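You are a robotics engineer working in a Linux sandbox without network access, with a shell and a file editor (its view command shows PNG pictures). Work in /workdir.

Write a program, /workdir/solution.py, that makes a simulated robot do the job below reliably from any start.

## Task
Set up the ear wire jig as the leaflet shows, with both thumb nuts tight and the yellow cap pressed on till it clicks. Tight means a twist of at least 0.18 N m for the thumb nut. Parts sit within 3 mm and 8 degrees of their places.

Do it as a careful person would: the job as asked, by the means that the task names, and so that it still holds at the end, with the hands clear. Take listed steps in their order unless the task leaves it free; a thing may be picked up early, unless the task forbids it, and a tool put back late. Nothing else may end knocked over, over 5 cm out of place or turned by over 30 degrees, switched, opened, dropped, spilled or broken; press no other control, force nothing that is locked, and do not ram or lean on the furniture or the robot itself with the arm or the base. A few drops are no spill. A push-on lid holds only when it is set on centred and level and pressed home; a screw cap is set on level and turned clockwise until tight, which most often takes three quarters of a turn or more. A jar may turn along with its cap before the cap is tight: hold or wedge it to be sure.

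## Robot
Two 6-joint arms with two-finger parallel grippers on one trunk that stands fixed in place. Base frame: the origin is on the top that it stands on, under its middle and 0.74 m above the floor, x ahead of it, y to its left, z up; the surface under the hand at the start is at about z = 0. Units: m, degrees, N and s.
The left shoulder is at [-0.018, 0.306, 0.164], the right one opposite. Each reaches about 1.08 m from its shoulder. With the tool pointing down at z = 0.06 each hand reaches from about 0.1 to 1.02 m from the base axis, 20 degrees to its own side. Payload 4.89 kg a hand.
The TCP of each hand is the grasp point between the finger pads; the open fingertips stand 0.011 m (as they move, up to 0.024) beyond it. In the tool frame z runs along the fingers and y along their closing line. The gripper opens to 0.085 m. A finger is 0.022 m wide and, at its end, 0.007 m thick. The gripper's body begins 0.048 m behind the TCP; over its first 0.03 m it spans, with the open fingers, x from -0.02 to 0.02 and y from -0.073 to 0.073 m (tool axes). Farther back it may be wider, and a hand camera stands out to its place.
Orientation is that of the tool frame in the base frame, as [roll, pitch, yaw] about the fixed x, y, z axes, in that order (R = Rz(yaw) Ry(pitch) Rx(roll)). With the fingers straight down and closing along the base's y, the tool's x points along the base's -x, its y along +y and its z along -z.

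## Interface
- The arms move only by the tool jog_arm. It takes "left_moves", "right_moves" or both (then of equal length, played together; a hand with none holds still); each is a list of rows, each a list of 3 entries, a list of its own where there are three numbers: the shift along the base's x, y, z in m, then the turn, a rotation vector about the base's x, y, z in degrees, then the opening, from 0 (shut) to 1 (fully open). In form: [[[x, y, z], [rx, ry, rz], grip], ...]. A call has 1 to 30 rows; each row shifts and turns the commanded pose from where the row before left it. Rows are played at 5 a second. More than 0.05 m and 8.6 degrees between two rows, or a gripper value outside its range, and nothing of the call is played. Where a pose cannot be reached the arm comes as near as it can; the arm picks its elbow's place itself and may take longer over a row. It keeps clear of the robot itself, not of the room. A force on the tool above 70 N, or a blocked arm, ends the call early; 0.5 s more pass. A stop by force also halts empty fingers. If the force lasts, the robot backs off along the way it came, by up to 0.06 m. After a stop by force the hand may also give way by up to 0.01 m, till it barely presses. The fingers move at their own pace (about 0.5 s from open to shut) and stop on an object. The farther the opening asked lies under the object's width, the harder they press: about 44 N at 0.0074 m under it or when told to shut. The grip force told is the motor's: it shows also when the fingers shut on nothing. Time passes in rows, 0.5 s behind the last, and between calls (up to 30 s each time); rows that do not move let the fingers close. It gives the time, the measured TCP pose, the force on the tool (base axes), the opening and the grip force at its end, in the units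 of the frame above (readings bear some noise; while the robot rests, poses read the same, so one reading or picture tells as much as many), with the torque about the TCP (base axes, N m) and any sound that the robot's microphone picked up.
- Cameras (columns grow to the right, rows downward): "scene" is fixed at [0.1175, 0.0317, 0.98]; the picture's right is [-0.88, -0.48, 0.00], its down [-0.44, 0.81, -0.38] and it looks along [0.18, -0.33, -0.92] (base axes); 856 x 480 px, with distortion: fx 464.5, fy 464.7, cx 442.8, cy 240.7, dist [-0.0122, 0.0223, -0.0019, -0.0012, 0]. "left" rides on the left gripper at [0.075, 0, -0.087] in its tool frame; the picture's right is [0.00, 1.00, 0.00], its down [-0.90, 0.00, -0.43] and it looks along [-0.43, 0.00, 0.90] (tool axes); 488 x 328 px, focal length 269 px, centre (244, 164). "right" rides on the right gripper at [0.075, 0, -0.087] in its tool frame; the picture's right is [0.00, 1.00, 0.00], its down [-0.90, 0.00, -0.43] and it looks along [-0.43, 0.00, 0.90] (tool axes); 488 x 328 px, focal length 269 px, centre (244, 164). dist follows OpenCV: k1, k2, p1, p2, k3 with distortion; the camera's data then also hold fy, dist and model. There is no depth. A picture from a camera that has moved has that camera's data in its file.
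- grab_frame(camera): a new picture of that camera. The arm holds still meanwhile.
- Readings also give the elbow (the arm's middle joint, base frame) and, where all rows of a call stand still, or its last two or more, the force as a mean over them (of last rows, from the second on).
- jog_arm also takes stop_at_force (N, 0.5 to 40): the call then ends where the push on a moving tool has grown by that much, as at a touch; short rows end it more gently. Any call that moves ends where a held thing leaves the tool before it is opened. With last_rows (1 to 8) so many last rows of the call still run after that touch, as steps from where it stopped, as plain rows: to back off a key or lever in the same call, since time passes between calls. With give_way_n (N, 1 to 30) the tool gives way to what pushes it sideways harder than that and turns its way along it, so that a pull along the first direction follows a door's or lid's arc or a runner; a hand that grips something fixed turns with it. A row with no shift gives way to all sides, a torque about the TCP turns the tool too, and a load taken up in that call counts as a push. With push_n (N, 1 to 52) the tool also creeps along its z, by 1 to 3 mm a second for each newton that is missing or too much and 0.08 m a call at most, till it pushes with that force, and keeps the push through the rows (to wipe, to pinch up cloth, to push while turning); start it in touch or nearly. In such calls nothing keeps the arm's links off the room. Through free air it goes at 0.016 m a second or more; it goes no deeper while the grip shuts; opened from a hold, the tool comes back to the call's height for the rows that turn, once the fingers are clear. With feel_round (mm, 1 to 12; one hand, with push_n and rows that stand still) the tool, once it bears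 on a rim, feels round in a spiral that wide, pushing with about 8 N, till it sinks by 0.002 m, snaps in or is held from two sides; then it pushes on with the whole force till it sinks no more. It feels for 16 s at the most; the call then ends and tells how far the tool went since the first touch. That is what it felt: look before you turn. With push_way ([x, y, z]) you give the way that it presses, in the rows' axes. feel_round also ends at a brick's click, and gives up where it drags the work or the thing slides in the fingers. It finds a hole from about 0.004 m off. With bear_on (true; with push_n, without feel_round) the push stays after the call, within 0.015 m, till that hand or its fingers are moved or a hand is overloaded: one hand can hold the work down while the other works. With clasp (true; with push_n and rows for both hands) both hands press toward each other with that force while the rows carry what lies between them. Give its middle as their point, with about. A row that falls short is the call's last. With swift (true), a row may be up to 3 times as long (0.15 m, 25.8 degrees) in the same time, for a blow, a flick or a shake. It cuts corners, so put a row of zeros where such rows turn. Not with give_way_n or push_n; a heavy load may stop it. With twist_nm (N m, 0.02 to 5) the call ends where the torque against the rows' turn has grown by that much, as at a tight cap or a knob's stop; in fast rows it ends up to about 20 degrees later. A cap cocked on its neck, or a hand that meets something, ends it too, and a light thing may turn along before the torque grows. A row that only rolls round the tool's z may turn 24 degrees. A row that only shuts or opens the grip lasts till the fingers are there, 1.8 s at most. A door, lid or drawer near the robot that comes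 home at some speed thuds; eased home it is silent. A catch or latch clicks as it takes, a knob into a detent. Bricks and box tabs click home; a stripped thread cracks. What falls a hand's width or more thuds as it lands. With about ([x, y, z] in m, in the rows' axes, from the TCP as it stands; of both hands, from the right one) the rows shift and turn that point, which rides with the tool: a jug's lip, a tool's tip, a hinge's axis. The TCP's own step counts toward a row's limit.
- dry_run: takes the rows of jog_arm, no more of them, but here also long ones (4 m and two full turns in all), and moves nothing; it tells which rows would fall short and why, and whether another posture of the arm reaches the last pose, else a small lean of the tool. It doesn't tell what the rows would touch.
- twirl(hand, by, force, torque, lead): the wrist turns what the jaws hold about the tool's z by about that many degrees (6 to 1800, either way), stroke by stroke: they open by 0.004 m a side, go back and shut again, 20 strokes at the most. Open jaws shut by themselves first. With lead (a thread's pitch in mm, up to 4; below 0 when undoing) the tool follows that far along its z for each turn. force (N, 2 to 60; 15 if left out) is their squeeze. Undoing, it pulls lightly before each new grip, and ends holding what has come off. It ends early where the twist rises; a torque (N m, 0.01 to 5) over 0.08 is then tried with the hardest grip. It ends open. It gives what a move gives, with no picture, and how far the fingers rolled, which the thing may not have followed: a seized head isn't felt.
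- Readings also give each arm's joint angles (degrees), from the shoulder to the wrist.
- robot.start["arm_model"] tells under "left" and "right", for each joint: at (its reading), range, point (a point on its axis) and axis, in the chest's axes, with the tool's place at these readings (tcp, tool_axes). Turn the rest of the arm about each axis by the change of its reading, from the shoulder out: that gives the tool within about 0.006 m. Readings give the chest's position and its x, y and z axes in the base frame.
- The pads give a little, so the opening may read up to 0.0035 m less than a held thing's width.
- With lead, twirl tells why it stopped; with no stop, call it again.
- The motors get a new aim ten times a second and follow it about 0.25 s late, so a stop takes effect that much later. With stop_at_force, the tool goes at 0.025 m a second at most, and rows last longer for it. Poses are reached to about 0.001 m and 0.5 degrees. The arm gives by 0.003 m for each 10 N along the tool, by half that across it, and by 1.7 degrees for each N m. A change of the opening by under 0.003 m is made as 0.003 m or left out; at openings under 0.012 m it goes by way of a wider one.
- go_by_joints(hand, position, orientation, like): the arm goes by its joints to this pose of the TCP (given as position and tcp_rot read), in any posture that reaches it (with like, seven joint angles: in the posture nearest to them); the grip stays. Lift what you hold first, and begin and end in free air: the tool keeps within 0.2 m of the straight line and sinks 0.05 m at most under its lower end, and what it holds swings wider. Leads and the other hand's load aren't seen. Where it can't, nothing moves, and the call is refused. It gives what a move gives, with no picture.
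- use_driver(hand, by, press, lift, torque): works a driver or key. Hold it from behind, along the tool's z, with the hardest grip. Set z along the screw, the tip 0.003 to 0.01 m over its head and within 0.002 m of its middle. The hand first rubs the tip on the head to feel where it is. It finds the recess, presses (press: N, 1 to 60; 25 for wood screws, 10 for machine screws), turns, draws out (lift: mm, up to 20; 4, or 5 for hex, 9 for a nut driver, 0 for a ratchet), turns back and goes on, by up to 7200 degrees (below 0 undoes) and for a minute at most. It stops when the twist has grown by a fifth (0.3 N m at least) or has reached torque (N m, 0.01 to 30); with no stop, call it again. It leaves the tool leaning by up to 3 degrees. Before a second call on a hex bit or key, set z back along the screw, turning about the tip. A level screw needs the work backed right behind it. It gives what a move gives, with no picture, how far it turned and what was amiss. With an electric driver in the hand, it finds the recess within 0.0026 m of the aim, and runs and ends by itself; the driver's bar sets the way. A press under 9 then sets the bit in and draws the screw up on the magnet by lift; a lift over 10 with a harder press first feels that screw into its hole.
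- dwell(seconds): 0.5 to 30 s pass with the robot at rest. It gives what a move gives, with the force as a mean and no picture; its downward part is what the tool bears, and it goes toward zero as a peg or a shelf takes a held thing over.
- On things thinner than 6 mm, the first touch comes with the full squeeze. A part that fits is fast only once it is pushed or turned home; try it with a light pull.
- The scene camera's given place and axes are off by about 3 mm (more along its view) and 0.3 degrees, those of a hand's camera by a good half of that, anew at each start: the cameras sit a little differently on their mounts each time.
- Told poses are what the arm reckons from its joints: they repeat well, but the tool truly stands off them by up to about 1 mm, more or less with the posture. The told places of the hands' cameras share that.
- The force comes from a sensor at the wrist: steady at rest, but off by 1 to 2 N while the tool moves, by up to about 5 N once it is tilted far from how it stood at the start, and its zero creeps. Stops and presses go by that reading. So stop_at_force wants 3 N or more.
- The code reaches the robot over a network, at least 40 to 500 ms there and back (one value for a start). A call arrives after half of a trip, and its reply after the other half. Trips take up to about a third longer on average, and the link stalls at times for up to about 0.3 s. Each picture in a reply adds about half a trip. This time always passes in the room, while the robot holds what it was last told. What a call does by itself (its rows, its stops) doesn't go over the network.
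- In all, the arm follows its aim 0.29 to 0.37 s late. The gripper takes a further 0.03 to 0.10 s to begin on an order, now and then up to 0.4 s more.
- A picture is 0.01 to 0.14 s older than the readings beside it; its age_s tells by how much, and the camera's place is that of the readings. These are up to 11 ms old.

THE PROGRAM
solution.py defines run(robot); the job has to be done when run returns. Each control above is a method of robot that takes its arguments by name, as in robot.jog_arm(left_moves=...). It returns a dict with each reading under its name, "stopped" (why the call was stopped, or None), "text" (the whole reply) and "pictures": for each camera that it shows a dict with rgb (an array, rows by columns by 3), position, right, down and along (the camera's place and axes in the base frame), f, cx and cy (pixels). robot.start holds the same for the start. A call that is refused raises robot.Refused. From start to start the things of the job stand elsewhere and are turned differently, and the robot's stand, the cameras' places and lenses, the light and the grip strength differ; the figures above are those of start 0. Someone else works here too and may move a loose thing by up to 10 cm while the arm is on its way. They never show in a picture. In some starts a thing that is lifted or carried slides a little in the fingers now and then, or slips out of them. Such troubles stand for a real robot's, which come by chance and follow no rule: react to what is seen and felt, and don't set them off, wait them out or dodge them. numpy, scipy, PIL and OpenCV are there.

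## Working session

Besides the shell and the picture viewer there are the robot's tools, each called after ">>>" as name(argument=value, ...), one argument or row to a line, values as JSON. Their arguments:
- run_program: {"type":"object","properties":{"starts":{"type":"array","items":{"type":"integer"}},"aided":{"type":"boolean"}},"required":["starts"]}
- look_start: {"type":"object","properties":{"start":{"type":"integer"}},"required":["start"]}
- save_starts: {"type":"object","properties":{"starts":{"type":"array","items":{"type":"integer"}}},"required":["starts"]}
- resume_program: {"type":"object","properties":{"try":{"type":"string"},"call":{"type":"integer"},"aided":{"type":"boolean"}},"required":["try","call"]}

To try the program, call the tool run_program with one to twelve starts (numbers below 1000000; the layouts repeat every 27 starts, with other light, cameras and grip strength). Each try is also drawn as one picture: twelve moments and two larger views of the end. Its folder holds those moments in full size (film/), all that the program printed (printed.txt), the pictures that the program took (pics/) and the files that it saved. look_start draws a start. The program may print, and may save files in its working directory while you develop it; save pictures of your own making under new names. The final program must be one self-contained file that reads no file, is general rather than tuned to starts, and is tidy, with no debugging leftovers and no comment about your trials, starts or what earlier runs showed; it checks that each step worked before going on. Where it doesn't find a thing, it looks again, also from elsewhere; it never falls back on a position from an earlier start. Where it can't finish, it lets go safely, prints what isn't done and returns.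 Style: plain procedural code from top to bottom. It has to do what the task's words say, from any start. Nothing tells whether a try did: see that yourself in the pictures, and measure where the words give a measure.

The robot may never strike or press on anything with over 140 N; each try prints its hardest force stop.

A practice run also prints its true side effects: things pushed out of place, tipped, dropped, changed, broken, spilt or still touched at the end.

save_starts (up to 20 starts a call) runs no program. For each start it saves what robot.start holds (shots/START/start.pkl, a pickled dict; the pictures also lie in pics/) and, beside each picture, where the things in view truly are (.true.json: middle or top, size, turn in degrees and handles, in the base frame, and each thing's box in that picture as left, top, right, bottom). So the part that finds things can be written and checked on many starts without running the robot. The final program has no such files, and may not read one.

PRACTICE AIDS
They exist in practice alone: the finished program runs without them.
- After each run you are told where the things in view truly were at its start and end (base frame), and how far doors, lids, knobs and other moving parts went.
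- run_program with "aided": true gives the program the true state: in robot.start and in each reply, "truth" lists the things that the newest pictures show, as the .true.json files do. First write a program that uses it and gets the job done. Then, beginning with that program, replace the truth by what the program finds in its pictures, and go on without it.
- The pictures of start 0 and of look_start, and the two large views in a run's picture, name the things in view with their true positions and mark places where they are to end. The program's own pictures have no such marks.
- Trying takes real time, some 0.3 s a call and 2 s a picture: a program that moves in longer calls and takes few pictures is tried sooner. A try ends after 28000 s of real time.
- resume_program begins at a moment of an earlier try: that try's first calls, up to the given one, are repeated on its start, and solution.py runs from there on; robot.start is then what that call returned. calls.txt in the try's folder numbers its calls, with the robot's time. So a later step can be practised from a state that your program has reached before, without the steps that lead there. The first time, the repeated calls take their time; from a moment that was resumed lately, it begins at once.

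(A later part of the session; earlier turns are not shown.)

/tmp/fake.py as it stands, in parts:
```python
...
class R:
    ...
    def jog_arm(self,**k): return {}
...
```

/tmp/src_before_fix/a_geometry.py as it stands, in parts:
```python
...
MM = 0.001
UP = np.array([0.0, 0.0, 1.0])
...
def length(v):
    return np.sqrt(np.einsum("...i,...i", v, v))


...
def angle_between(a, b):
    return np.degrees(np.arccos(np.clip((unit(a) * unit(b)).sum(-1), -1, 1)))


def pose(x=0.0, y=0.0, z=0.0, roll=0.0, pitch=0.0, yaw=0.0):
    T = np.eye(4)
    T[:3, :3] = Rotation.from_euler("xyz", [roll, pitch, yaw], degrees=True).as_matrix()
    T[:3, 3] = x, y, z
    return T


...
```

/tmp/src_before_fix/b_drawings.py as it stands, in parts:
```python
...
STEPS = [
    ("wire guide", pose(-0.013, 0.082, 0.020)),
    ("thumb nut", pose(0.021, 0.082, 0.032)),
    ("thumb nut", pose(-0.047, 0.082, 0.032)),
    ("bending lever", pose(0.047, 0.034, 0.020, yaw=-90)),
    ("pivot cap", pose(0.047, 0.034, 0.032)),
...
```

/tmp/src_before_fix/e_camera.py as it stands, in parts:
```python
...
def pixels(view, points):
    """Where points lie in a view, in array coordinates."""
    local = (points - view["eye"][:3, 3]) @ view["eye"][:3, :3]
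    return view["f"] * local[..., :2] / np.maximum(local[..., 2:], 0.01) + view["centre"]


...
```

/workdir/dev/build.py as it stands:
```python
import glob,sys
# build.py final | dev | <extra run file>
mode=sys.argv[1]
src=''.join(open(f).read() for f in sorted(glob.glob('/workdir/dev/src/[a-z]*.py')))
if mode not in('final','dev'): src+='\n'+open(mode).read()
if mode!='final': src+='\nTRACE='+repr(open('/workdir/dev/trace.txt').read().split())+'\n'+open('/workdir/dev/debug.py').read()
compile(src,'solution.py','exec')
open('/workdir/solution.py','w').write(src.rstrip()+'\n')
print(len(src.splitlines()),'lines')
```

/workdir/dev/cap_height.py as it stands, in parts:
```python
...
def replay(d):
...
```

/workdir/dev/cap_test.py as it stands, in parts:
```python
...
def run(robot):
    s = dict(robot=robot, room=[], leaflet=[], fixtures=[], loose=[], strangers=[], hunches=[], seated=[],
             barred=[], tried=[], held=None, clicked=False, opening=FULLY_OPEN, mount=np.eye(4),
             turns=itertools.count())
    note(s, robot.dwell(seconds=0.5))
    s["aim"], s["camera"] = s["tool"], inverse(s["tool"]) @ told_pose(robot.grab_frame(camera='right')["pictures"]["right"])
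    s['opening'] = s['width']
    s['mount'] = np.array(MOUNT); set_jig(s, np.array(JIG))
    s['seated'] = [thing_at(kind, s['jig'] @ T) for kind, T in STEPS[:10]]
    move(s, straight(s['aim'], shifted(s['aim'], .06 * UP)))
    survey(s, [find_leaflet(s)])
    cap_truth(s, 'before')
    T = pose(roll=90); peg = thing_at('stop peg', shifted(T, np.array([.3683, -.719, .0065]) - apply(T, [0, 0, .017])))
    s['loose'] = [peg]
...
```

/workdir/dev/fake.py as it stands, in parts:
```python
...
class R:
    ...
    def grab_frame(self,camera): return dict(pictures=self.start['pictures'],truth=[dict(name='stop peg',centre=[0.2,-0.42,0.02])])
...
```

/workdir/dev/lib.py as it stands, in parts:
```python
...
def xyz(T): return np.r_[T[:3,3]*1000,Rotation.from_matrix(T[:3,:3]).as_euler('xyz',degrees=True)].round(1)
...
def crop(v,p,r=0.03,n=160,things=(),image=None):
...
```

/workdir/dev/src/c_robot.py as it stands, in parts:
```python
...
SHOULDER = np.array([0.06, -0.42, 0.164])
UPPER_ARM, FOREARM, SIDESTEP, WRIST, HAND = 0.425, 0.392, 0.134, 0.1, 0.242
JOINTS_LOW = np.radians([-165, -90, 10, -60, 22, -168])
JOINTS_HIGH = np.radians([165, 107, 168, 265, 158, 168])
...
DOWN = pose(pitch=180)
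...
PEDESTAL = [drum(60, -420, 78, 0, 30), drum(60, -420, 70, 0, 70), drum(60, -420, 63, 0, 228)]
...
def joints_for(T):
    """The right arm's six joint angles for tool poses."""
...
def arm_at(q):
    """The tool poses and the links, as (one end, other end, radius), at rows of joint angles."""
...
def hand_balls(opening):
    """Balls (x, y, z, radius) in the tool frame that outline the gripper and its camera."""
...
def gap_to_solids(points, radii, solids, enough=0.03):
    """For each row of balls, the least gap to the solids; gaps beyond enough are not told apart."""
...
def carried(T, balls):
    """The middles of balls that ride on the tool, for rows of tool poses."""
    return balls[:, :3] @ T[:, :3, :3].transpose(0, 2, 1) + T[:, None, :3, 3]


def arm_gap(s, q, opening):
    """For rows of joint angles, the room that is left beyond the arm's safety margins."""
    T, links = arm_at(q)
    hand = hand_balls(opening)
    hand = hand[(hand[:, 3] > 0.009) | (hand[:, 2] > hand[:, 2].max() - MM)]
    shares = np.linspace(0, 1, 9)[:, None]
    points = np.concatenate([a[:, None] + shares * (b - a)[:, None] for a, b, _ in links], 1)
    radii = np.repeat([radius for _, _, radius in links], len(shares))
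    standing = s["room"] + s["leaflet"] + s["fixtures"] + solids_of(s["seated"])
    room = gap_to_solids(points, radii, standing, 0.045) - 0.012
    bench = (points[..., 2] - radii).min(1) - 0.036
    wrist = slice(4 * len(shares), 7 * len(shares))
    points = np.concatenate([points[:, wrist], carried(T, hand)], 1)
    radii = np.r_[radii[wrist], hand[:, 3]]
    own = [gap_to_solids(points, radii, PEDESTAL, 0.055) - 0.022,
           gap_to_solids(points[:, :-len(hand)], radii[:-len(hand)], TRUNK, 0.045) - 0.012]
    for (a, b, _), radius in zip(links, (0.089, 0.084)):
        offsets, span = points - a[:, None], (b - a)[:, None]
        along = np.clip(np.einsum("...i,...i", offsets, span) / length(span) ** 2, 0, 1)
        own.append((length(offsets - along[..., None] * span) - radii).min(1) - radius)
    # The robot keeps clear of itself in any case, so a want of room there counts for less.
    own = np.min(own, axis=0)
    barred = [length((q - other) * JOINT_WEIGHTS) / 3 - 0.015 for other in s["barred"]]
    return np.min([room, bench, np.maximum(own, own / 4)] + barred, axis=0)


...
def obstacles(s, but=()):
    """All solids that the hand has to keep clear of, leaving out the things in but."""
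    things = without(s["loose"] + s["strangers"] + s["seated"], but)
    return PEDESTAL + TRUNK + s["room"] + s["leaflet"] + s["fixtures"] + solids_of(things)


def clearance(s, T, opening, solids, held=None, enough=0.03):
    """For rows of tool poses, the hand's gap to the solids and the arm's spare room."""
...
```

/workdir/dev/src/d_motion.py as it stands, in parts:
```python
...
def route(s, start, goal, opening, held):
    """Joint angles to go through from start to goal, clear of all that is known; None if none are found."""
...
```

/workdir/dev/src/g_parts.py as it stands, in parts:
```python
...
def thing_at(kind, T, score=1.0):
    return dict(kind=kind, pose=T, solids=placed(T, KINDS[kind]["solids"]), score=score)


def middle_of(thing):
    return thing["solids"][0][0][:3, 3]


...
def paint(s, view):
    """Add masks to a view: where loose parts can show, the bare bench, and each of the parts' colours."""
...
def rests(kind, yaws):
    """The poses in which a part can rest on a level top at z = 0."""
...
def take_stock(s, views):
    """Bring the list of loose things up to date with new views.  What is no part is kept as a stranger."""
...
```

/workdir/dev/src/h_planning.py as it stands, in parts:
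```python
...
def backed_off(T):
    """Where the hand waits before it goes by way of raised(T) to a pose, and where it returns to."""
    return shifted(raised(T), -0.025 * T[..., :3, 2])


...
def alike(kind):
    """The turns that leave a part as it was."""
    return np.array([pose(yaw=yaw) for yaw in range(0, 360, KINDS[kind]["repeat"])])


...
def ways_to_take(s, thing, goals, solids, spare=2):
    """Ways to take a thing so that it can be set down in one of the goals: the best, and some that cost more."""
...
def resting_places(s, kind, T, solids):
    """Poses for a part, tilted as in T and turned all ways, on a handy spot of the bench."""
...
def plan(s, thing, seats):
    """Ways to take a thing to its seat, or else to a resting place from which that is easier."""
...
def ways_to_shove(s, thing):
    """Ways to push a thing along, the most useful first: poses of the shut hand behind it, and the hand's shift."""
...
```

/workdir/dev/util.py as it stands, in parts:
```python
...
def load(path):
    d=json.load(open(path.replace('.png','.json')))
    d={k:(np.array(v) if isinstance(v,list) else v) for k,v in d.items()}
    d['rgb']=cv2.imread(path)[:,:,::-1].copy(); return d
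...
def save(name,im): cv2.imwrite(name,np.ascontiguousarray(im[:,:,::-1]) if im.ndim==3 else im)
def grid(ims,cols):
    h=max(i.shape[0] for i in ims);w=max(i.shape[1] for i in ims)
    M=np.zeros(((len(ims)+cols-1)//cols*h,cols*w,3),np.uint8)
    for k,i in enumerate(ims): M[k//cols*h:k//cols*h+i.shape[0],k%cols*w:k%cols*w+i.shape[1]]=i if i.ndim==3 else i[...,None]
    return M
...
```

View /workdir/runs/042_start228/film.png

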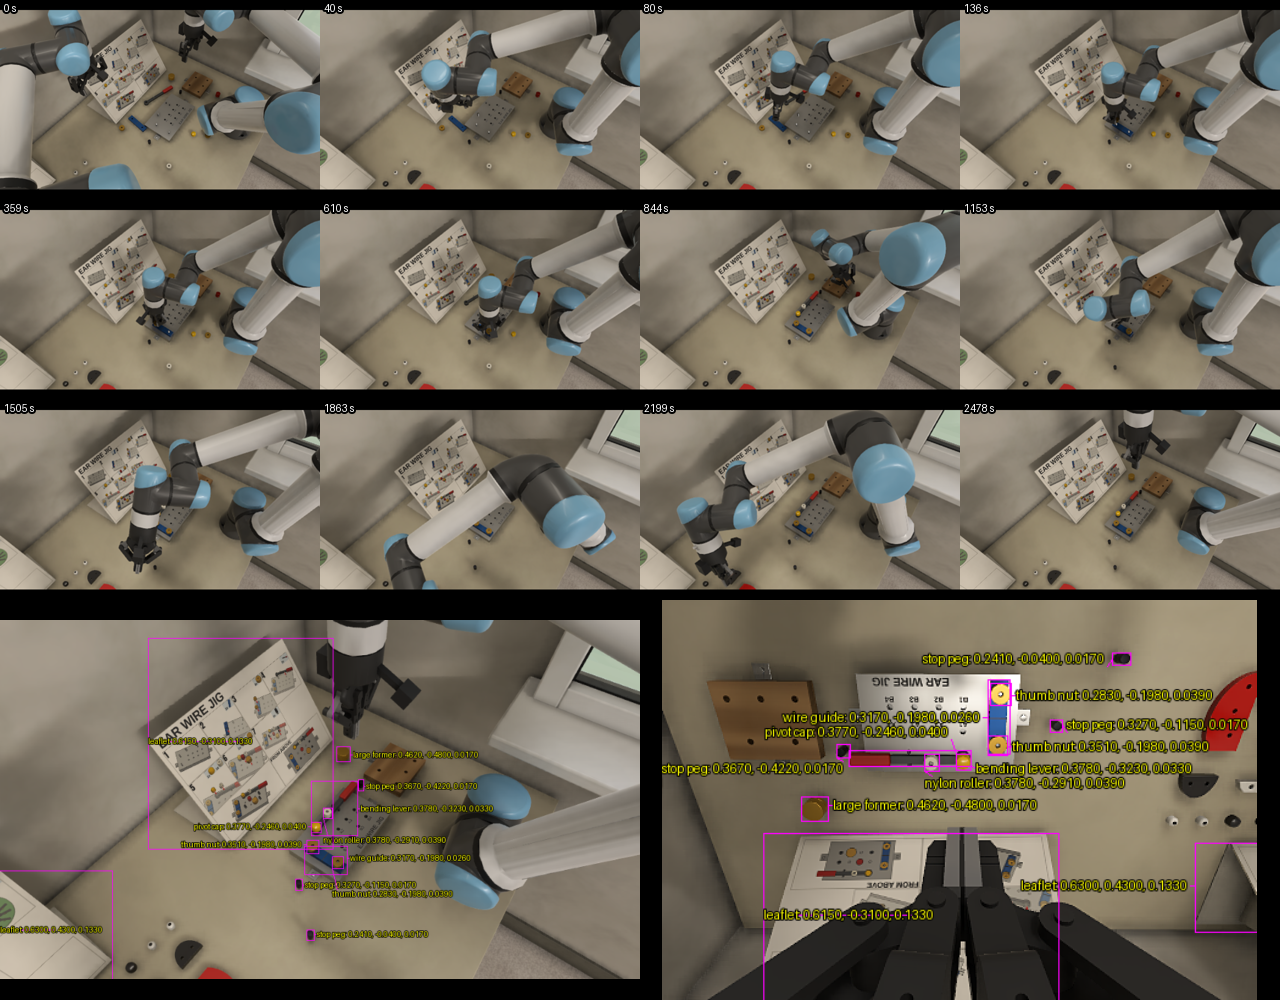

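View /tmp/b.png

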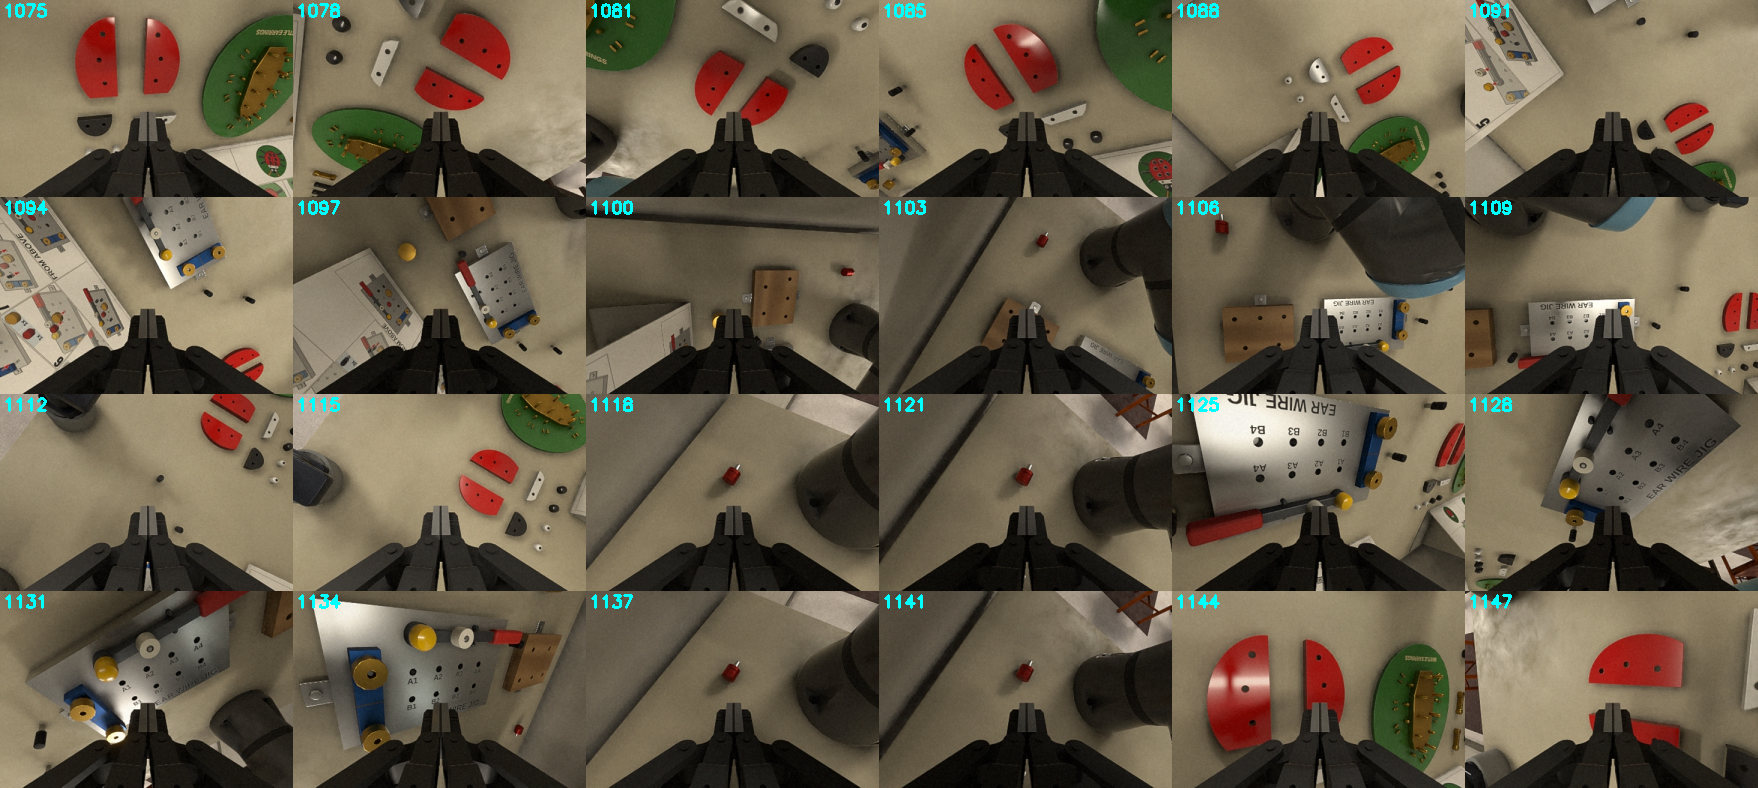

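```bash
cd /workdir && sed -n 108,243p solution.py; sed -n 415,512p solution.py; sed -n 757,773p solution.py
```

```text
# ---------------------------------------------------------------- drawings

# The jig's frame lies on the bench under the plate's middle: x to the far side, y to the left.
PLATE_TOP = 0.020
PLATE = block(-69, 69, -110, 110, 0, 20)
RACK = block(-59, 51, -312.5, -177.5, 0, 20)
HOLES = {row + str(i + 1): (x, 34 - 34 * i) for row, x in (("A", 8), ("B", -26)) for i in range(4)}
POSTS = [drum(21, 82, 3, 20, 43), drum(-47, 82, 3, 20, 43), drum(47, 34, 5, 20, 40),
         drum(56.8, -45, 3, 20, 27), drum(37.2, -45, 3, 20, 27)]
LUGS = [block(-21, 3, -132, 132, 0, 2.5), drum(-9, 122, 5, 0, 6), drum(-9, -122, 5, 0, 6),
        block(-81, 73, -256, -234, 0, 2.5), drum(-70, -245, 5, 0, 6), drum(62, -245, 5, 0, 6)]
BENCH = block(-390, 414, -410, 1400, -100, 0)
CLUTTER = block(-2000, 2000, -2000, 2000, -100, 36)
# Two walls, the window's sill and frame, and the stand of the next work place.
WALLS = [block(-2000, 2000, -900, -425, -800, 2000), block(414, 900, -900, 2000, -800, 2000),
         block(-2000, -204, -500, -197, 256, 293), block(-2000, -225, -500, -340, 256, 2000),
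         block(205, 450, 490, 930, 0, 275)]

# The leaflet's frame lies in the middle of its foot, x up its face and z out of it.
LEAFLET_LEAN = 61.5
LEAFLET = block(0, 300, -211, 211, -8, 0)
LEAFLET_ROOM = block(-4, 305, -215, 215, -12, 2)
LEAFLET_STAND = block(70, 195, -215, 215, 0, 120)

# Each part stands on z = 0 of its own frame and looks the same after a turn by repeat degrees.  Its
# first solid has its colour.  Bores are (x, y, radius, z of the mouth).  Holds, the places to grip it
# by, are (x, z, roll, yaw, width, height, cost).  It meets its seat entry mm before it is home, and
# stands proud by so many mm until it is fastened.
PIN = drum(0, 0, 3.9, 0, 13.5)
KINDS = {
    "wire guide": dict(
        colour="blue", round=False, repeat=180, pinned=False, entry=23, proud=0,
        solids=[block(-50, 50, -12, 12, 0, 12)],
        bores=[(x, 0, 3.6, z) for x in (-34, 34) for z in (0, 12)],
        holds=[(x, 6, 0, 0, 24, 12, x / 50) for x in (0, 18, 36)] + [(x, 6, 90, 0, 12, 24, 1) for x in (0, 22)]),
    "thumb nut": dict(
        colour="gold", round=True, repeat=15, pinned=False, entry=11, proud=6,
        solids=[drum(0, 0, 12.6, 4.4, 15), drum(0, 0, 7, 0, 4.4)],
        bores=[(0, 0, 3.3, 0), (0, 0, 3.3, 15)], holds=[(0, 9.5, 0, 0, 25.5, 11, 0)]),
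    "bending lever": dict(
        colour="red", round=False, repeat=360, pinned=False, entry=20, proud=0,
        solids=[block(104.5, 164, -7.5, 7.5, 0, 15.5), block(10, 104.5, -6, 6, 0, 12),
                drum(0, 0, 12, 0, 12), drum(45, 0, 3, 12, 26)],
        bores=[(0, 0, 5.4, 0), (0, 0, 5.4, 12)],
        holds=[(x, 6, 0, 0, 12, 12, abs(x - 60) / 40) for x in (32, 45, 60, 74, 88)]
        + [(45, 19, 0, 90, 6, 14, 2), (62, 6, 90, 0, 12, 12, 1), (88, 6, 90, 0, 12, 12, 1)]),
    "pivot cap": dict(
        colour="gold", round=True, repeat=15, pinned=False, entry=8, proud=2,
        solids=[drum(0, 0, 10.6, 1, 11.8), drum(0, 0, 9.3, 11.8, 14.2), drum(0, 0, 9.7, 0, 1)],
        bores=[(0, 0, 5, 0)], holds=[(0, 6.2, 0, 0, 22, 12, 0)]),
    "nylon roller": dict(
        colour="white", round=True, repeat=15, pinned=False, entry=14, proud=0,
        solids=[drum(0, 0, 9.9, 0, 14)],
        bores=[(0, 0, 3.4, 0), (0, 0, 3.4, 14)], holds=[(0, 7, 0, 0, 20, 14, 0)]),
    "small former": dict(
        colour="red", round=True, repeat=15, pinned=True, entry=14, proud=0,
        solids=[drum(0, 0, 10.8, 13.5, 33.3), PIN], bores=[], holds=[(0, 24, 0, 0, 22, 19, 0)]),
    "large former": dict(
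        colour="gold", round=True, repeat=15, pinned=True, entry=14, proud=0,
        solids=[drum(0, 0, 16.7, 13.5, 33.5), PIN], bores=[], holds=[(0, 24, 0, 0, 34, 19, 0)]),
    "stop peg": dict(
        colour="black", round=True, repeat=15, pinned=True, entry=14, proud=0,
        solids=[drum(0, 0, 6.3, 13.5, 32.8), PIN], bores=[], holds=[(0, 24, 0, 0, 13, 19, 0)]),
}

# What the leaflet shows, in its order: each part and its seat in the jig's frame.
STEPS = [
    ("wire guide", pose(-0.013, 0.082, 0.020)),
    ("thumb nut", pose(0.021, 0.082, 0.032)),
    ("thumb nut", pose(-0.047, 0.082, 0.032)),
    ("bending lever", pose(0.047, 0.034, 0.020, yaw=-90)),
    ("pivot cap", pose(0.047, 0.034, 0.032)),
    ("nylon roller", pose(0.047, -0.011, 0.032)),
] + [(kind, pose(*np.array(HOLES[hole]) * MM, 0.006)) for kind, hole in (
    ("small former", "A2"), ("large former", "B3"),
    ("stop peg", "B1"), ("stop peg", "A4"), ("stop peg", "B4"))]


# ---------------------------------------------------------------- the robot's shape

SHOULDER = np.array([0.06, -0.42, 0.164])
UPPER_ARM, FOREARM, SIDESTEP, WRIST, HAND = 0.425, 0.392, 0.134, 0.1, 0.242
JOINTS_LOW = np.radians([-165, -90, 10, -60, 22, -168])
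JOINTS_HIGH = np.radians([165, 107, 168, 265, 158, 168])
JOINT_WEIGHTS = np.array([0.45, 0.35, 0.35, 0.2, 0.2, 0.08])
DOWN = pose(pitch=180)
FULLY_OPEN = 0.085
CAMERA_AT = np.array([0.075, 0, -0.087])
PEDESTAL = [drum(60, -420, 78, 0, 30), drum(60, -420, 70, 0, 70), drum(60, -420, 63, 0, 228)]
TRUNK = [drum(0, 0, 45, 0, 70), block(-100, 74, -30, 30, 60, 108), drum(-10, 0, 35, 100, 900),
         drum(60, 420, 78, 0, 228), block(-150, 125, 215, 480, 100, 650)]
RIMS = (np.array(list(itertools.product(np.linspace(-1, 1, 12), (-1, 0, 1), (-1, 1)))),
        np.array([(np.cos(a), np.sin(a), z) for a in np.radians(range(0, 360, 30)) for z in (-1, 1)]))


def joints_for(T):
    """The right arm's six joint angles for tool poses."""
    x, z = T[..., :3, 0], T[..., :3, 2]
    wrist = T[..., :3, 3] - HAND * z - SHOULDER
    radius = np.maximum(length(wrist[..., :2]), SIDESTEP)
    pan = np.arctan2(wrist[..., 1], wrist[..., 0]) - np.arcsin(SIDESTEP / radius)
    ahead = np.stack([np.cos(pan), np.sin(pan), 0 * pan], -1)
    side = np.cross(UP, ahead)
    link = unit(np.cross(z, side))
    out, high = ((wrist - WRIST * link) * ahead).sum(-1), (wrist - WRIST * link)[..., 2]
    bend = (out ** 2 + high ** 2 - UPPER_ARM ** 2 - FOREARM ** 2) / (2 * UPPER_ARM * FOREARM)
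    elbow = np.arccos(np.clip(bend, -1, 1))
    lift = np.arctan2(out, high) - np.arctan2(FOREARM * np.sin(elbow), UPPER_ARM + FOREARM * np.cos(elbow))
    return np.stack([pan, lift, elbow, lift + elbow + np.arctan2(link[..., 2], (link * ahead).sum(-1)),
                     np.radians(angle_between(z, side)),
                     np.arctan2((x * np.cross(link, z)).sum(-1), -(x * link).sum(-1))], -1)


def arm_at(q):
    """The tool poses and the links, as (one end, other end, radius), at rows of joint angles."""
    pan, lift, elbow, bend, lean, roll = np.moveaxis(q, -1, 0)[..., None]
    ahead = np.concatenate([np.cos(pan), np.sin(pan), 0 * pan], -1)
    side = np.cross(UP, ahead)
    upper, fore, link = (np.sin(a) * ahead + np.cos(a) * UP
                         for a in (lift, lift + elbow, lift + elbow - bend + np.pi / 2))
    z = np.sin(lean) * np.cross(side, link) + np.cos(lean) * side
    x = np.sin(roll) * np.cross(link, z) - np.cos(roll) * link
    knee = SHOULDER + UPPER_ARM * upper
    first = knee + FOREARM * fore
    second = first + SIDESTEP * side
    third = second + WRIST * link
    T = np.tile(np.eye(4), q.shape[:-1] + (1, 1))
    T[..., :3, :] = np.stack([x, np.cross(z, x), z, third + HAND * z], -1)
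    return T, [(SHOULDER + 0 * side, SHOULDER + 0.158 * side, 0.06),
               (SHOULDER + 0.138 * side, knee + 0.138 * side, 0.05),
               (knee + 0.02 * side, knee + 0.15 * side, 0.06),
               (knee, first, 0.042),
               (first - 0.018 * side, second, 0.044),
               (second - 0.018 * link, third, 0.043),
               (third - 0.02 * z, third + 0.1 * z, 0.042),
def move(s, poses, **options):
    """A move through free air, which has to arrive."""
    stopped = play(s, poses, **options)["stopped"]
    miss, turn = s["tool"][:3, 3] - s["aim"][:3, 3], turn_between(s["aim"], s["tool"])
    if stopped or length(miss) > 0.006 or length(turn) > 3:
        if "left the tool" not in (stopped or ""):
            s["barred"].append(joints_for(s["aim"]))
        s["aim"] = s["tool"]
        raise Trouble(stopped or "the arm fell short")
    # The commanded pose is not told, so its estimate is drawn toward each reading.
    s["aim"] = shifted(s["aim"], miss * (0.3 if length(miss) < 0.0012 else 0.8))
    s["aim"][:3, :3] = Rotation.from_rotvec(0.3 * turn, degrees=True).as_matrix() @ s["aim"][:3, :3]


def set_opening(s, opening):
    s["opening"] = opening
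    play(s, [s["aim"]])


def joint_way(a, b, pace=0.02):
    """The tool poses, about pace apart, as the joints go evenly from a to b."""
    return arm_at(np.linspace(a, b, int(length((b - a) * JOINT_WEIGHTS) / pace) + 2))[0]


def route(s, start, goal, opening, held):
    """Joint angles to go through from start to goal, clear of all that is known; None if none are found."""
    solids = obstacles(s) + [CLUTTER]

    def gaps(poses):
        hand, arm = clearance(s, poses, opening, solids, held)
        return np.minimum(hand, arm + 0.005)

    ends = np.array([start, goal])
    end_joints, end_gaps = joints_for(ends), gaps(ends)
    if end_gaps[1] < 0:
        return None
    outward = unit((ends[:, :3, 3] - SHOULDER) * [1, 1, 0])
    posts = [shifted(ends, up * UP + out * outward) for up in (0, 0.03, 0.08, 0.2) for out in (0, 0.08, -0.08)]
    posts = np.vstack(posts[1:] + [[pose(0.35, -0.42, z) @ DOWN for z in (0.12, 0.35)]])
    nodes = [np.r_[pan, q[1:5], roll] for q in joints_for(posts)
             for pan, roll in np.linspace(*end_joints[:, [0, 5]], 3).tolist() + [q[[0, 5]]]]
    nodes = np.unique(np.round(nodes, 4), axis=0)
    nodes = np.vstack([end_joints, nodes[gaps(arm_at(nodes)[0]) > 0.015]])
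    costs = length((nodes[:, None] - nodes) * JOINT_WEIGHTS) + 0.03
    free = set()
    for _ in range(150):
        total, before = dijkstra(costs, indices=1, return_predecessors=True)
        if total[0] > 100:
            break
        way = [0]
        while way[-1] != 1:
            way.append(before[way[-1]])
        for i, j in set(zip(way, way[1:])) - free:
            poses = joint_way(nodes[i], nodes[j], 0.015)
            away = length(poses[:, None, :3, 3] - ends[:, :3, 3])
            if (gaps(poses) < np.minimum(0.015, (end_gaps - 0.001 + 0.1 * away).min(1))).any():
                costs[i, j] = costs[j, i] = 1000
                break
            free.add((i, j))
        else:
            return nodes[way]
    return None


def paced(corners, pace):
    """Row poses along a route, easing in and out."""
    fine = np.vstack([joint_way(a, b, 0.002) for a, b in zip(corners, corners[1:])])
    turns = Rotation.from_matrix(fine[1:, :3, :3] @ fine[:-1, :3, :3].transpose(0, 2, 1)).magnitude()
    rows = np.r_[0, np.maximum(length(np.diff(fine[:, :3, 3], axis=0)) / pace, np.degrees(turns) / 7).cumsum()]
    steps = np.r_[0.4, np.ones(int(rows[-1]) + 1), 0.4, 0.1]
    marks = np.searchsorted(rows, steps.cumsum()[:-1] / steps.sum() * rows[-1])
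    return list(fine[marks]) + [fine[-1]]


def clear_way(s, goal, beyond=()):
    """Row poses that lead to goal, if the robot says that it can follow them and go on beyond; else None."""
    corners = route(s, s["aim"], goal, max(s["opening"], s["width"]), s["held"])
    if corners is None:
        return None
    poses = paced(corners, 0.025 if s["held"] else 0.04)
    some = [poses[i] for i in np.unique(np.linspace(0, len(poses) - 1, 30 - len(beyond)).round().astype(int))]
    try:
        text = s["robot"].dry_run(right_moves=rows_through([s["aim"], *some, *beyond], s["opening"]))["text"]
    except s["robot"].Refused:
        return None
    return None if "would fall short" in text else poses


def travel(s, goal, beyond=()):
    """Go to goal if there is a clear way; tell whether there was."""
    poses = clear_way(s, goal, beyond)
    if poses:
        move(s, poses)
    return bool(poses)


# ---------------------------------------------------------------- the hand camera

def set_jig(s, T):
    s["jig"] = T
    s["room"] = placed(T, [BENCH] + WALLS)
    s["fixtures"] = placed(T, [PLATE, RACK] + POSTS + LUGS)


def clear_the_stage(s):
    """Lift both hands, and put the left one aside."""
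    now = s["robot"].dwell(seconds=0.5)
    left = pose(*now["left_position"], *now["left_tcp_rot"])
    high = pose(0.42, left[1, 3], 0.42) @ DOWN
    way = [left] + straight(left, high, 0.04) + straight(high, pose(0.42, 0.5, 0.42) @ DOWN, 0.045)
    for first in range(0, len(way) - 1, 30):
        if s["robot"].jog_arm(left_moves=rows_through(way[first:first + 31], FULLY_OPEN))["stopped"]:
            raise Trouble("the left arm could not be put aside")
    move(s, straight(s["aim"], shifted(s["aim"], max(0, 0.42 - s["aim"][2, 3]) * UP), 0.03))
```

```bash
cd /workdir && cat > /tmp/t228.py <<'E'
__name__='x'
exec(open('dev/cap_height.py').read())
s,views=replay('runs/042_start228')
V={v['n']:v for v in views}
for v in views[3:12]: paint(s,v)
s['seated']=[thing_at(kind,s['jig']@T) for kind,T in STEPS[:6]]
take_stock(s,[V[1118],V[1121],V[1103]])
for t in s['loose']: print(t['kind'],xyz(t['pose']),middle_of(t),t['score'])
pickle.dump(s,open('/tmp/s228.pkl','wb'))
L=[l.split() for l in open('runs/042_start228/calls.txt')]
G=[l for l in L if l[3]=='grab_frame']
ims=[]
for g,v in zip(G,views[1:]):
    if 790<float(g[1])<990:
        im=cv2.resize(np.uint8(v['image']),None,fx=.6,fy=.6,interpolation=cv2.INTER_AREA); cv2.putText(im,f"{v['n']} c{g[0]} {g[1]}",(3,16),0,.55,(0,255,255),2); ims.append(im)
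save('/tmp/b.png',grid(ims[:24],6))
E
python /tmp/t228.py
```

```text
small former [  99.  -586.6   10.8 -173.    90.  -174.1] [ 0.1224 -0.5871  0.0108] 0.8390220884713054
nylon roller [ 263.8 -529.5    9.9  168.5   90.    20.2] [ 0.2578 -0.5332  0.0099] 0.6700593942604899
```

View /tmp/b.png

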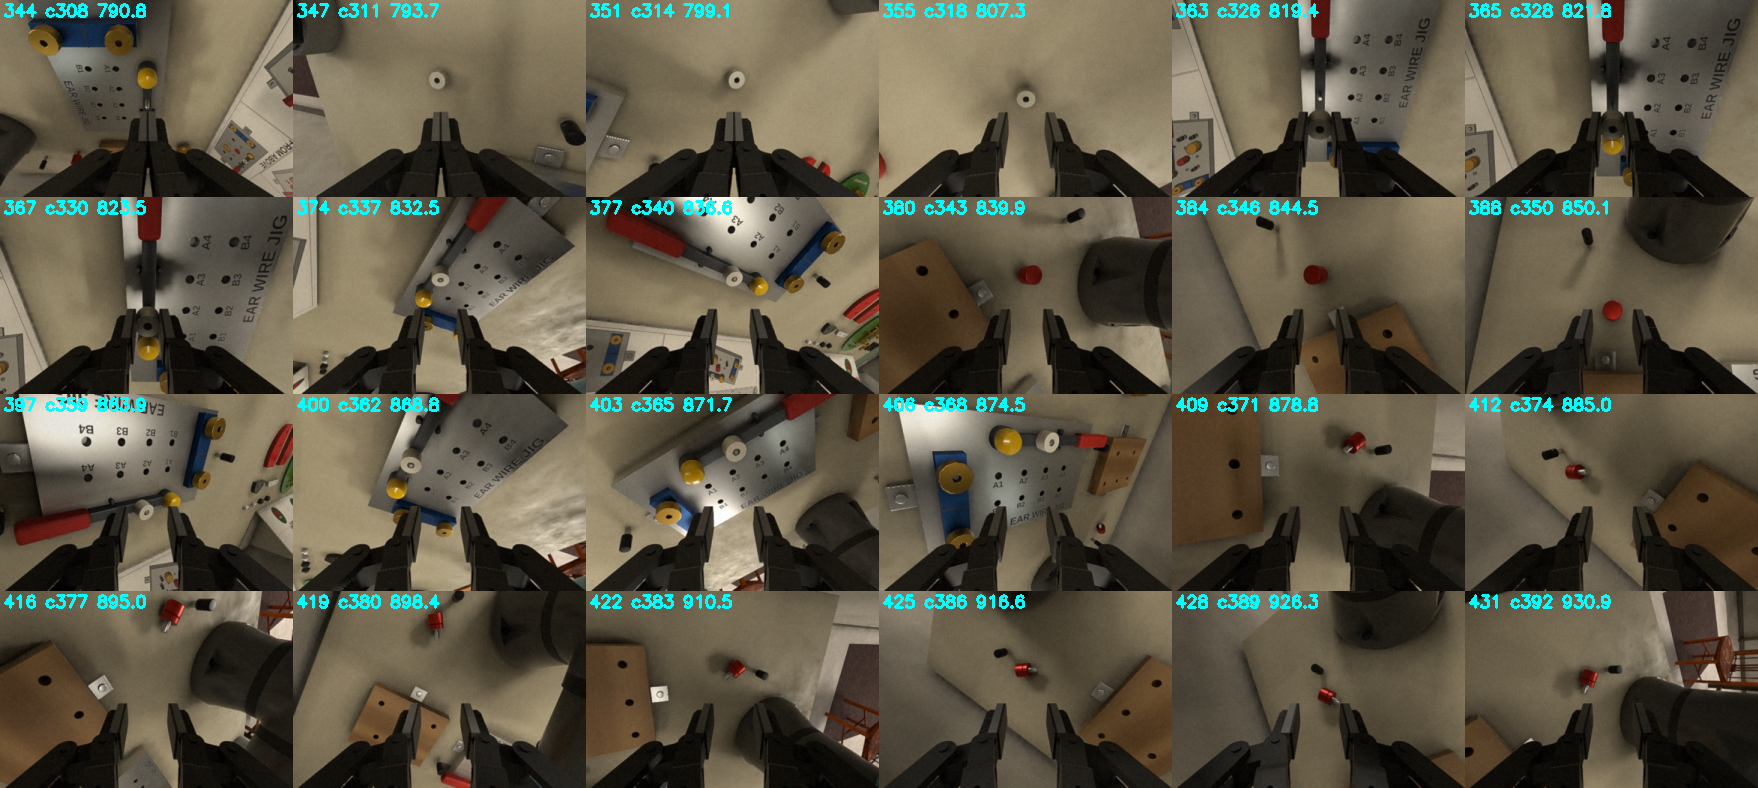

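```bash
cd /workdir && cat > /tmp/p228.py <<'E'
exec(open('dev/lib.py').read())
s=pickle.load(open('/tmp/s228.pkl','rb'))
th=s['loose'][0]; s['loose']=[th]; print(len(s['strangers']))
s['strangers']=[]
seat=s['jig']@STEPS[6][1]; seats=seat@alike(th['kind'])
start=pose(.3,-.42,.3)@DOWN
t0=time.time(); W=plan(s,th,seats); print(len(W),time.time()-t0)
so=obstacles(s,[th])
for w in W[:12]:
    print(round(w['cost'],1),xyz(w['take']),round(angle_between(w['take'][:3,2],-UP)),w['goals'] is seats,np.degrees(joints_for(w['take'])).round(),[np.ravel(clearance(s,T[None],w['opening'],so)).round(4)*1e3 for T in (w['take'],backed_off(w['take']))], route(s,start,backed_off(w['take']),w['opening'],None) is not None)
for tilts in (rests(th['kind'],[0]),[th['pose']]):
    places=np.vstack([resting_places(s,th['kind'],T,so) for T in tilts]); W=ways_to_take(s,th,places,so); print('reloc',len(W))
    for w in W[:6]: print(round(w['cost'],1),xyz(w['take']),round(angle_between(w['take'][:3,2],-UP)),[np.ravel(clearance(s,T[None],w['opening'],so)).round(4)*1e3 for T in (w['take'],backed_off(w['take']))], route(s,start,backed_off(w['take']),w['opening'],None) is not None)
print([(len(p),(sh*1e3).round().tolist()) for p,sh in ways_to_shove(s,th) if len(p)])
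E
python /tmp/p228.py
```

```text
0
0 3.6709299087524414
reloc 0
reloc 0
[]
```

```bash
cd /workdir && cat > /tmp/q228.py <<'E'
exec(open('dev/lib.py').read())
s=pickle.load(open('/tmp/s228.pkl','rb'))
th=s['loose'][0]; s['loose']=[th]; s['strangers']=[]
so=obstacles(s,[th]); p=middle_of(th)
def parts(T,opening):
    q=joints_for(T); out={}
    out['axis']=length((T[:, :3, 3] - HAND * T[:, :3, 2] - SHOULDER)[:, :2])-.165
    out['lim']=0.1*np.minimum(q - JOINTS_LOW, JOINTS_HIGH - q).min(1)
    T2,links=arm_at(q); hand = hand_balls(opening)
    hand = hand[(hand[:, 3] > 0.009) | (hand[:, 2] > hand[:, 2].max() - MM)]
    shares = np.linspace(0, 1, 9)[:, None]
    points = np.concatenate([a[:, None] + shares * (b - a)[:, None] for a, b, _ in links], 1)
    radii = np.repeat([radius for _, _, radius in links], len(shares))
    for i,n in ((1,'wall'),(3,'sill'),(4,'frame')): out[n]=gap_to_solids(points, radii, [s['room'][i]], 0.045) - 0.012
    out['fix']=gap_to_solids(points, radii, s['fixtures'], 0.045) - 0.012
    out['bench']=(points[..., 2] - radii).min(1) - 0.036
    wrist = slice(4 * len(shares), 7 * len(shares))
    points = np.concatenate([points[:, wrist], carried(T, hand)], 1); radii = np.r_[radii[wrist], hand[:, 3]]
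    out['ped']=gap_to_solids(points, radii, PEDESTAL, 0.055) - 0.022
    for n,(a, b, _), radius in zip(('sh','up'),links, (0.089, 0.084)):
        offsets, span = points - a[:, None], (b - a)[:, None]
        along = np.clip(np.einsum("...i,...i", offsets, span) / length(span) ** 2, 0, 1)
        out[n]=(length(offsets - along[..., None] * span) - radii).min(1) - radius
    return out
A=np.array(list(itertools.product(range(0,85,5),range(0,360,10),range(0,360,15))))
T=np.array([pose(*p,pitch=l,yaw=b)@pose(z=.019,yaw=y)@DOWN for l,b,y in A])
h,a=clearance(s,T,.03,so)
o=parts(T,.03)
sc=np.minimum(a,np.where(h>-.003,1,h))
for i in np.argsort(-sc)[:400:16]: print(A[i],round(h[i]*1e3,1),round(a[i]*1e3,1),np.degrees(joints_for(T[i])).round(),{k:round(v[i]*1e3) for k,v in o.items() if v[i]<.008})
E
python /tmp/q228.py
```

```text
[65  0  0] -1.2 -0.1 [-52.  17. 144. 108. 136. -29.] {'sill': 0, 'fix': 5, 'bench': 1}
[70 10  0] -5.1 -12.2 [-46.  20. 145. 109. 141. -27.] {'fix': -8, 'bench': -12}
[70 30 15] -6.3 -12.2 [-38.  20. 156. 130. 151. -55.] {'sill': -7, 'fix': -5, 'bench': -12}
[ 65  20 240] -13.9 -11.9 [-44.  15. 153. 125. 144.  80.] {'sill': -12, 'fix': 6, 'bench': 1}
[ 70  30 315] -14.4 -12.2 [-38.  20. 156. 130. 151.   5.] {'sill': -7, 'fix': -5, 'bench': -12}
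[65 20 90] -16.0 -11.9 [ -44.   15.  153.  125.  144. -130.] {'sill': -12, 'fix': 6, 'bench': 1}
[ 15  50 345] 1.9 -17.5 [-106.  -72.  170.  112.   96. -142.] {'axis': -8, 'lim': -4, 'sill': -17, 'ped': -55, 'sh': -56, 'up': -70}
[ 15  50 150] 0.8 -17.5 [-106.  -72.  170.  112.   96.   53.] {'axis': -8, 'lim': -4, 'sill': -17, 'ped': -55, 'sh': -56, 'up': -70}
[ 60   0 135] -12.2 -17.8 [ -54.   13.  146.  113.  134. -169.] {'lim': -2, 'sill': -18}
[ 70  50 120] -18.7 -16.5 [-32.  47. 169. 194. 158. 173.] {'lim': -8, 'sill': -4, 'bench': -12, 'ped': -47, 'sh': -63, 'up': -66}
[ 65  50 105] -15.1 -19.4 [-35.  50. 171. 210. 155. 177.] {'lim': -16, 'sill': -8, 'bench': 1, 'ped': -59, 'sh': -76, 'up': -78}
[ 60   0 165] -19.7 -17.8 [-54.  13. 146. 113. 134. 161.] {'sill': -18}
[ 60 350 240] -13.3 -19.9 [-58.  14. 142. 107. 130.  91.] {'wall': -11, 'sill': -20, 'frame': 1}
[ 45 350 135] 0.0 -20.3 [ -64.    1.  150.  121.  125. -180.] {'lim': -20, 'sill': -65, 'frame': -27}
[70 40  0] 0.0 -20.4 [-35.  25. 162. 151. 155. -51.] {'lim': 5, 'sill': -20, 'fix': 2, 'bench': -12, 'ped': 2, 'sh': -15, 'up': -24}
[ 70 240 180] 0.0 -20.6 [-119.   24.  133.   87.   89. -180.] {'lim': -21, 'wall': -165, 'sill': -84, 'frame': -88, 'bench': -12}
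[35 50  0] 0.0 -20.9 [ -72.   13.  180.  213.  119. -127.] {'axis': 2, 'lim': -21, 'sill': -40, 'ped': -98, 'sh': -104, 'up': -124}
[ 40  50 165] 0.0 -20.9 [-63.  47. 180. 245. 126.  76.] {'lim': -21, 'wall': -55, 'sill': -60, 'frame': -4, 'ped': -105, 'sh': -114, 'up': -124}
[45 50 30] 0.0 -20.9 [ -55.   78.  180.  273.  133. -141.] {'lim': -21, 'wall': -117, 'sill': -5, 'ped': -97, 'sh': -117, 'up': -124}
[ 40  60 210] 0.0 -20.9 [-73. -98. 180. 112. 118.   9.] {'axis': -17, 'lim': -21, 'ped': -96, 'sh': -119, 'up': -124}
[ 45  50 270] 0.0 -20.9 [-55.  78. 180. 273. 133. -21.] {'lim': -21, 'wall': -117, 'sill': -5, 'ped': -97, 'sh': -117, 'up': -124}
[40 50 60] 0.0 -20.9 [ -63.   47.  180.  245.  126. -179.] {'lim': -21, 'wall': -55, 'sill': -60, 'frame': -4, 'ped': -105, 'sh': -114, 'up': -124}
[ 15 160 270] 0.0 -21.0 [-159.  -87.  163.   64.   80.  130.] {'axis': -21, 'lim': 5, 'sill': -71, 'frame': 1, 'ped': -11, 'sh': -98, 'up': -90}
[ 20  50 285] 0.0 -21.1 [-99. -71. 172. 119. 100. -76.] {'axis': -10, 'lim': -7, 'sill': -2, 'ped': -68, 'sh': -68, 'up': -84}
[ 20  50 180] 0.0 -21.1 [-99. -71. 172. 119. 100.  29.] {'axis': -10, 'lim': -7, 'sill': -2, 'ped': -68, 'sh': -68, 'up': -84}
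```

```bash
cd /workdir && sed -n 349,359p runs/042_start228/calls.txt | tr '\n' ';'; cat > solution.py <<'E'
def run(robot):
    def show(tag, r):
        truth = robot.grab_frame(camera="right").get("truth") or []
        print(tag, r["right_position"], r["right_tcp_rot"], r["right_force"], r["right_opening"], r["right_grasp_force"], r["stopped"],
              [(t["centre"], t["tilt"]) for t in truth if t["name"] == "small former"])
    show("before", robot.start)
    show("shut", robot.jog_arm(right_moves=[[[0, 0, 0], [0, 0, 0], 0.012 / 0.085]]))
E
```

```text
349 850.0 s jog_arm;350 850.1 s grab_frame;351 851.3 s jog_arm;352 853.8 s jog_arm;353 855.0 s jog_arm;354 856.1 s jog_arm;355 858.6 s dwell;356 860.6 s jog_arm;357 860.7 s dry_run;358 863.8 s jog_arm;359 863.9 s grab_frame;
```

>>> resume_program(
  try="042_start228",
  call=352,
  aided=true,
)

```text
start 228: the program ran to its end; ended at 855 s after 3 calls; force stops 0; side effects: none; picture: runs/043_start228/film.png
truly, at the start (base frame, m): large former middle [0.462, -0.48, 0.017], turned 144.0 degrees; small former middle [0.205, -0.517, 0.017], turned -37.0 degrees; stop peg middle [0.327, -0.115, 0.017], turned -136.0 degrees; stop peg middle [0.367, -0.422, 0.017], turned 20.0 degrees; wire guide middle [0.435, -0.161, 0.006], turned -98.0 degrees; bending lever middle [0.452, -0.351, 0.013], turned -107.0 degrees; nylon roller middle [0.201, -0.081, 0.007], turned 55.0 degrees; thumb nut middle [0.139, -0.296, 0.008], turned -42.0 degrees; thumb nut middle [0.476, -0.102, 0.008], turned -82.0 degrees; pivot cap middle [0.195, -0.266, 0.008], turned 52.0 degrees; leaflet middle [0.615, -0.31, 0.133], turned -89.0 degrees; ladybird eye middle [0.491, 0.106, 0.007],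 turned 90.0 degrees; ladybird head middle [0.427, 0.125, 0.006], turned -90.0 degrees; ladybird eye middle [0.491, 0.156, 0.007], turned 90.0 degrees
truly, at the end (base frame, m): large former middle [0.462, -0.48, 0.017], turned 144.0 degrees; small former middle [0.153, -0.554, 0.011], turned -54.0 degrees; stop peg middle [0.327, -0.115, 0.017], turned -136.0 degrees; stop peg middle [0.107, -0.549, 0.017], turned -97.0 degrees; stop peg middle [0.367, -0.422, 0.017], turned 20.0 degrees; wire guide middle [0.317, -0.198, 0.026], turned -90.0 degrees; bending lever middle [0.378, -0.323, 0.033], turned -90.0 degrees; nylon roller middle [0.378, -0.291, 0.039], turned 11.0 degrees; thumb nut middle [0.283, -0.198, 0.039], turned 21.0 degrees; thumb nut middle [0.351, -0.198, 0.039], turned -118.0 degrees; pivot cap middle [0.377, -0.246, 0.04], turned 83.0 degrees; leaflet middle [0.63, 0.43, 0.133], turned -90.0 degrees; leaflet middle [0.615, -0.31, 0.133], turned -89.0 degrees
before [0.2181, -0.5175, 0.0425] [179.8, -39.8, -179.9] [-0.3, -1.4, 2.0] 0.0323 0.1 None [([0.153, -0.554, 0.011], 90)]
shut [0.2181, -0.5175, 0.0424] [-179.8, -40.2, 179.8] [0.0, -1.3, 2.3] 0.0115 0.1 None [([0.153, -0.554, 0.011], 90)]
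```

```bash
cd /workdir && cat > solution.py <<'E'
def run(robot):
    def show(r):
        truth = robot.grab_frame(camera="right").get("truth") or []
        print(r["clock"], r["right_position"], [(t["centre"], t["tilt"]) for t in truth if t["name"] == "small former"])
    show(robot.start)
    for _ in range(6):
        show(robot.jog_arm(right_moves=[[[0, 0, -0.005], [0, 0, 0], 0.032 / 0.085]]))
E
```

```text
(no output)
```

>>> resume_program(
  try="042_start228",
  call=351,
  aided=true,
)

```text
start 228: the program ran to its end; ended at 858 s after 13 calls; force stops 0; side effects: none; picture: runs/044_start228/film.png
truly, at the start (base frame, m): large former middle [0.462, -0.48, 0.017], turned 144.0 degrees; small former middle [0.205, -0.517, 0.017], turned -37.0 degrees; stop peg middle [0.327, -0.115, 0.017], turned -136.0 degrees; stop peg middle [0.367, -0.422, 0.017], turned 20.0 degrees; wire guide middle [0.435, -0.161, 0.006], turned -98.0 degrees; bending lever middle [0.452, -0.351, 0.013], turned -107.0 degrees; nylon roller middle [0.201, -0.081, 0.007], turned 55.0 degrees; thumb nut middle [0.139, -0.296, 0.008], turned -42.0 degrees; thumb nut middle [0.476, -0.102, 0.008], turned -82.0 degrees; pivot cap middle [0.195, -0.266, 0.008], turned 52.0 degrees; leaflet middle [0.615, -0.31, 0.133], turned -89.0 degrees; ladybird eye middle [0.491, 0.106, 0.007], turned 90.0 degrees; ladybird head middle [0.427, 0.125, 0.006], turned -90.0 degrees; ladybird eye middle [0.491, 0.156, 0.007], turned 90.0 degrees
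truly, at the end (base frame, m): large former middle [0.462, -0.48, 0.017], turned 144.0 degrees; small former middle [0.153, -0.554, 0.011], turned -54.0 degrees; stop peg middle [0.327, -0.115, 0.017], turned -136.0 degrees; stop peg middle [0.107, -0.549, 0.017], turned -97.0 degrees; stop peg middle [0.367, -0.422, 0.017], turned 20.0 degrees; wire guide middle [0.317, -0.198, 0.026], turned -90.0 degrees; bending lever middle [0.378, -0.323, 0.033], turned -90.0 degrees; nylon roller middle [0.378, -0.291, 0.039], turned 11.0 degrees; thumb nut middle [0.283, -0.198, 0.039], turned 21.0 degrees; thumb nut middle [0.351, -0.198, 0.039], turned -118.0 degrees; pivot cap middle [0.377, -0.246, 0.04], turned 83.0 degrees; leaflet middle [0.63, 0.43, 0.133], turned -90.0 degrees; leaflet middle [0.615, -0.31, 0.133], turned -89.0 degrees
851.3 [0.218, -0.5174, 0.073] [([0.153, -0.554, 0.011], 90)]
852.3 [0.2181, -0.5175, 0.0679] [([0.153, -0.554, 0.011], 90)]
853.4 [0.218, -0.5174, 0.0626] [([0.153, -0.554, 0.011], 90)]
854.4 [0.2182, -0.5176, 0.0582] [([0.153, -0.554, 0.011], 90)]
855.5 [0.2183, -0.5176, 0.0529] [([0.153, -0.554, 0.011], 90)]
856.5 [0.2184, -0.5177, 0.0478] [([0.153, -0.554, 0.011], 90)]
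857.5 [0.2186, -0.5178, 0.0428] [([0.153, -0.554, 0.011], 90)]
```

```bash
cd /workdir && python dev/build.py final; cat > /tmp/t228.py <<'E'
__name__='x'
exec(open('dev/cap_height.py').read())
s,views=replay('runs/042_start228')
L=[l.split() for l in open('runs/042_start228/calls.txt')]
G=[l for l in L if l[3]=='grab_frame']
ims=[]
for g,v in zip(G,views[1:]):
    p=np.array([.14,-.56,.01]); c=pixels(v,p); e=p-v['eye'][:3,3]
    if 900<float(g[1])<1500 and length(e)<.4 and e@v['eye'][:3,2]>0 and 20<c[0]<470 and 20<c[1]<300:
        im=crop(v,p,.09,200); cv2.putText(im,f"{v['n']} c{g[0]} {g[1]}",(3,16),0,.55,(0,255,255),2); ims.append(im)
save('/tmp/b.png',grid(ims[:32],8))
import itertools
print(' '.join(f"{g[0][0]}:{k[:4]}{len(g)}" for k,g in ((k,list(g)) for k,g in itertools.groupby(L[370:640],key=lambda l:l[3])) if len(g)>1 or k=='dwell'))
E
python /tmp/t228.py
```

```text
1881 lines
393:dry_2 397:jog_5 403:jog_6 416:jog_5 427:dry_2 431:jog_5 438:dwel1 485:jog_2 494:dwel1 513:dwel1 532:dwel1 557:dry_2 561:dry_7 634:jog_2
```

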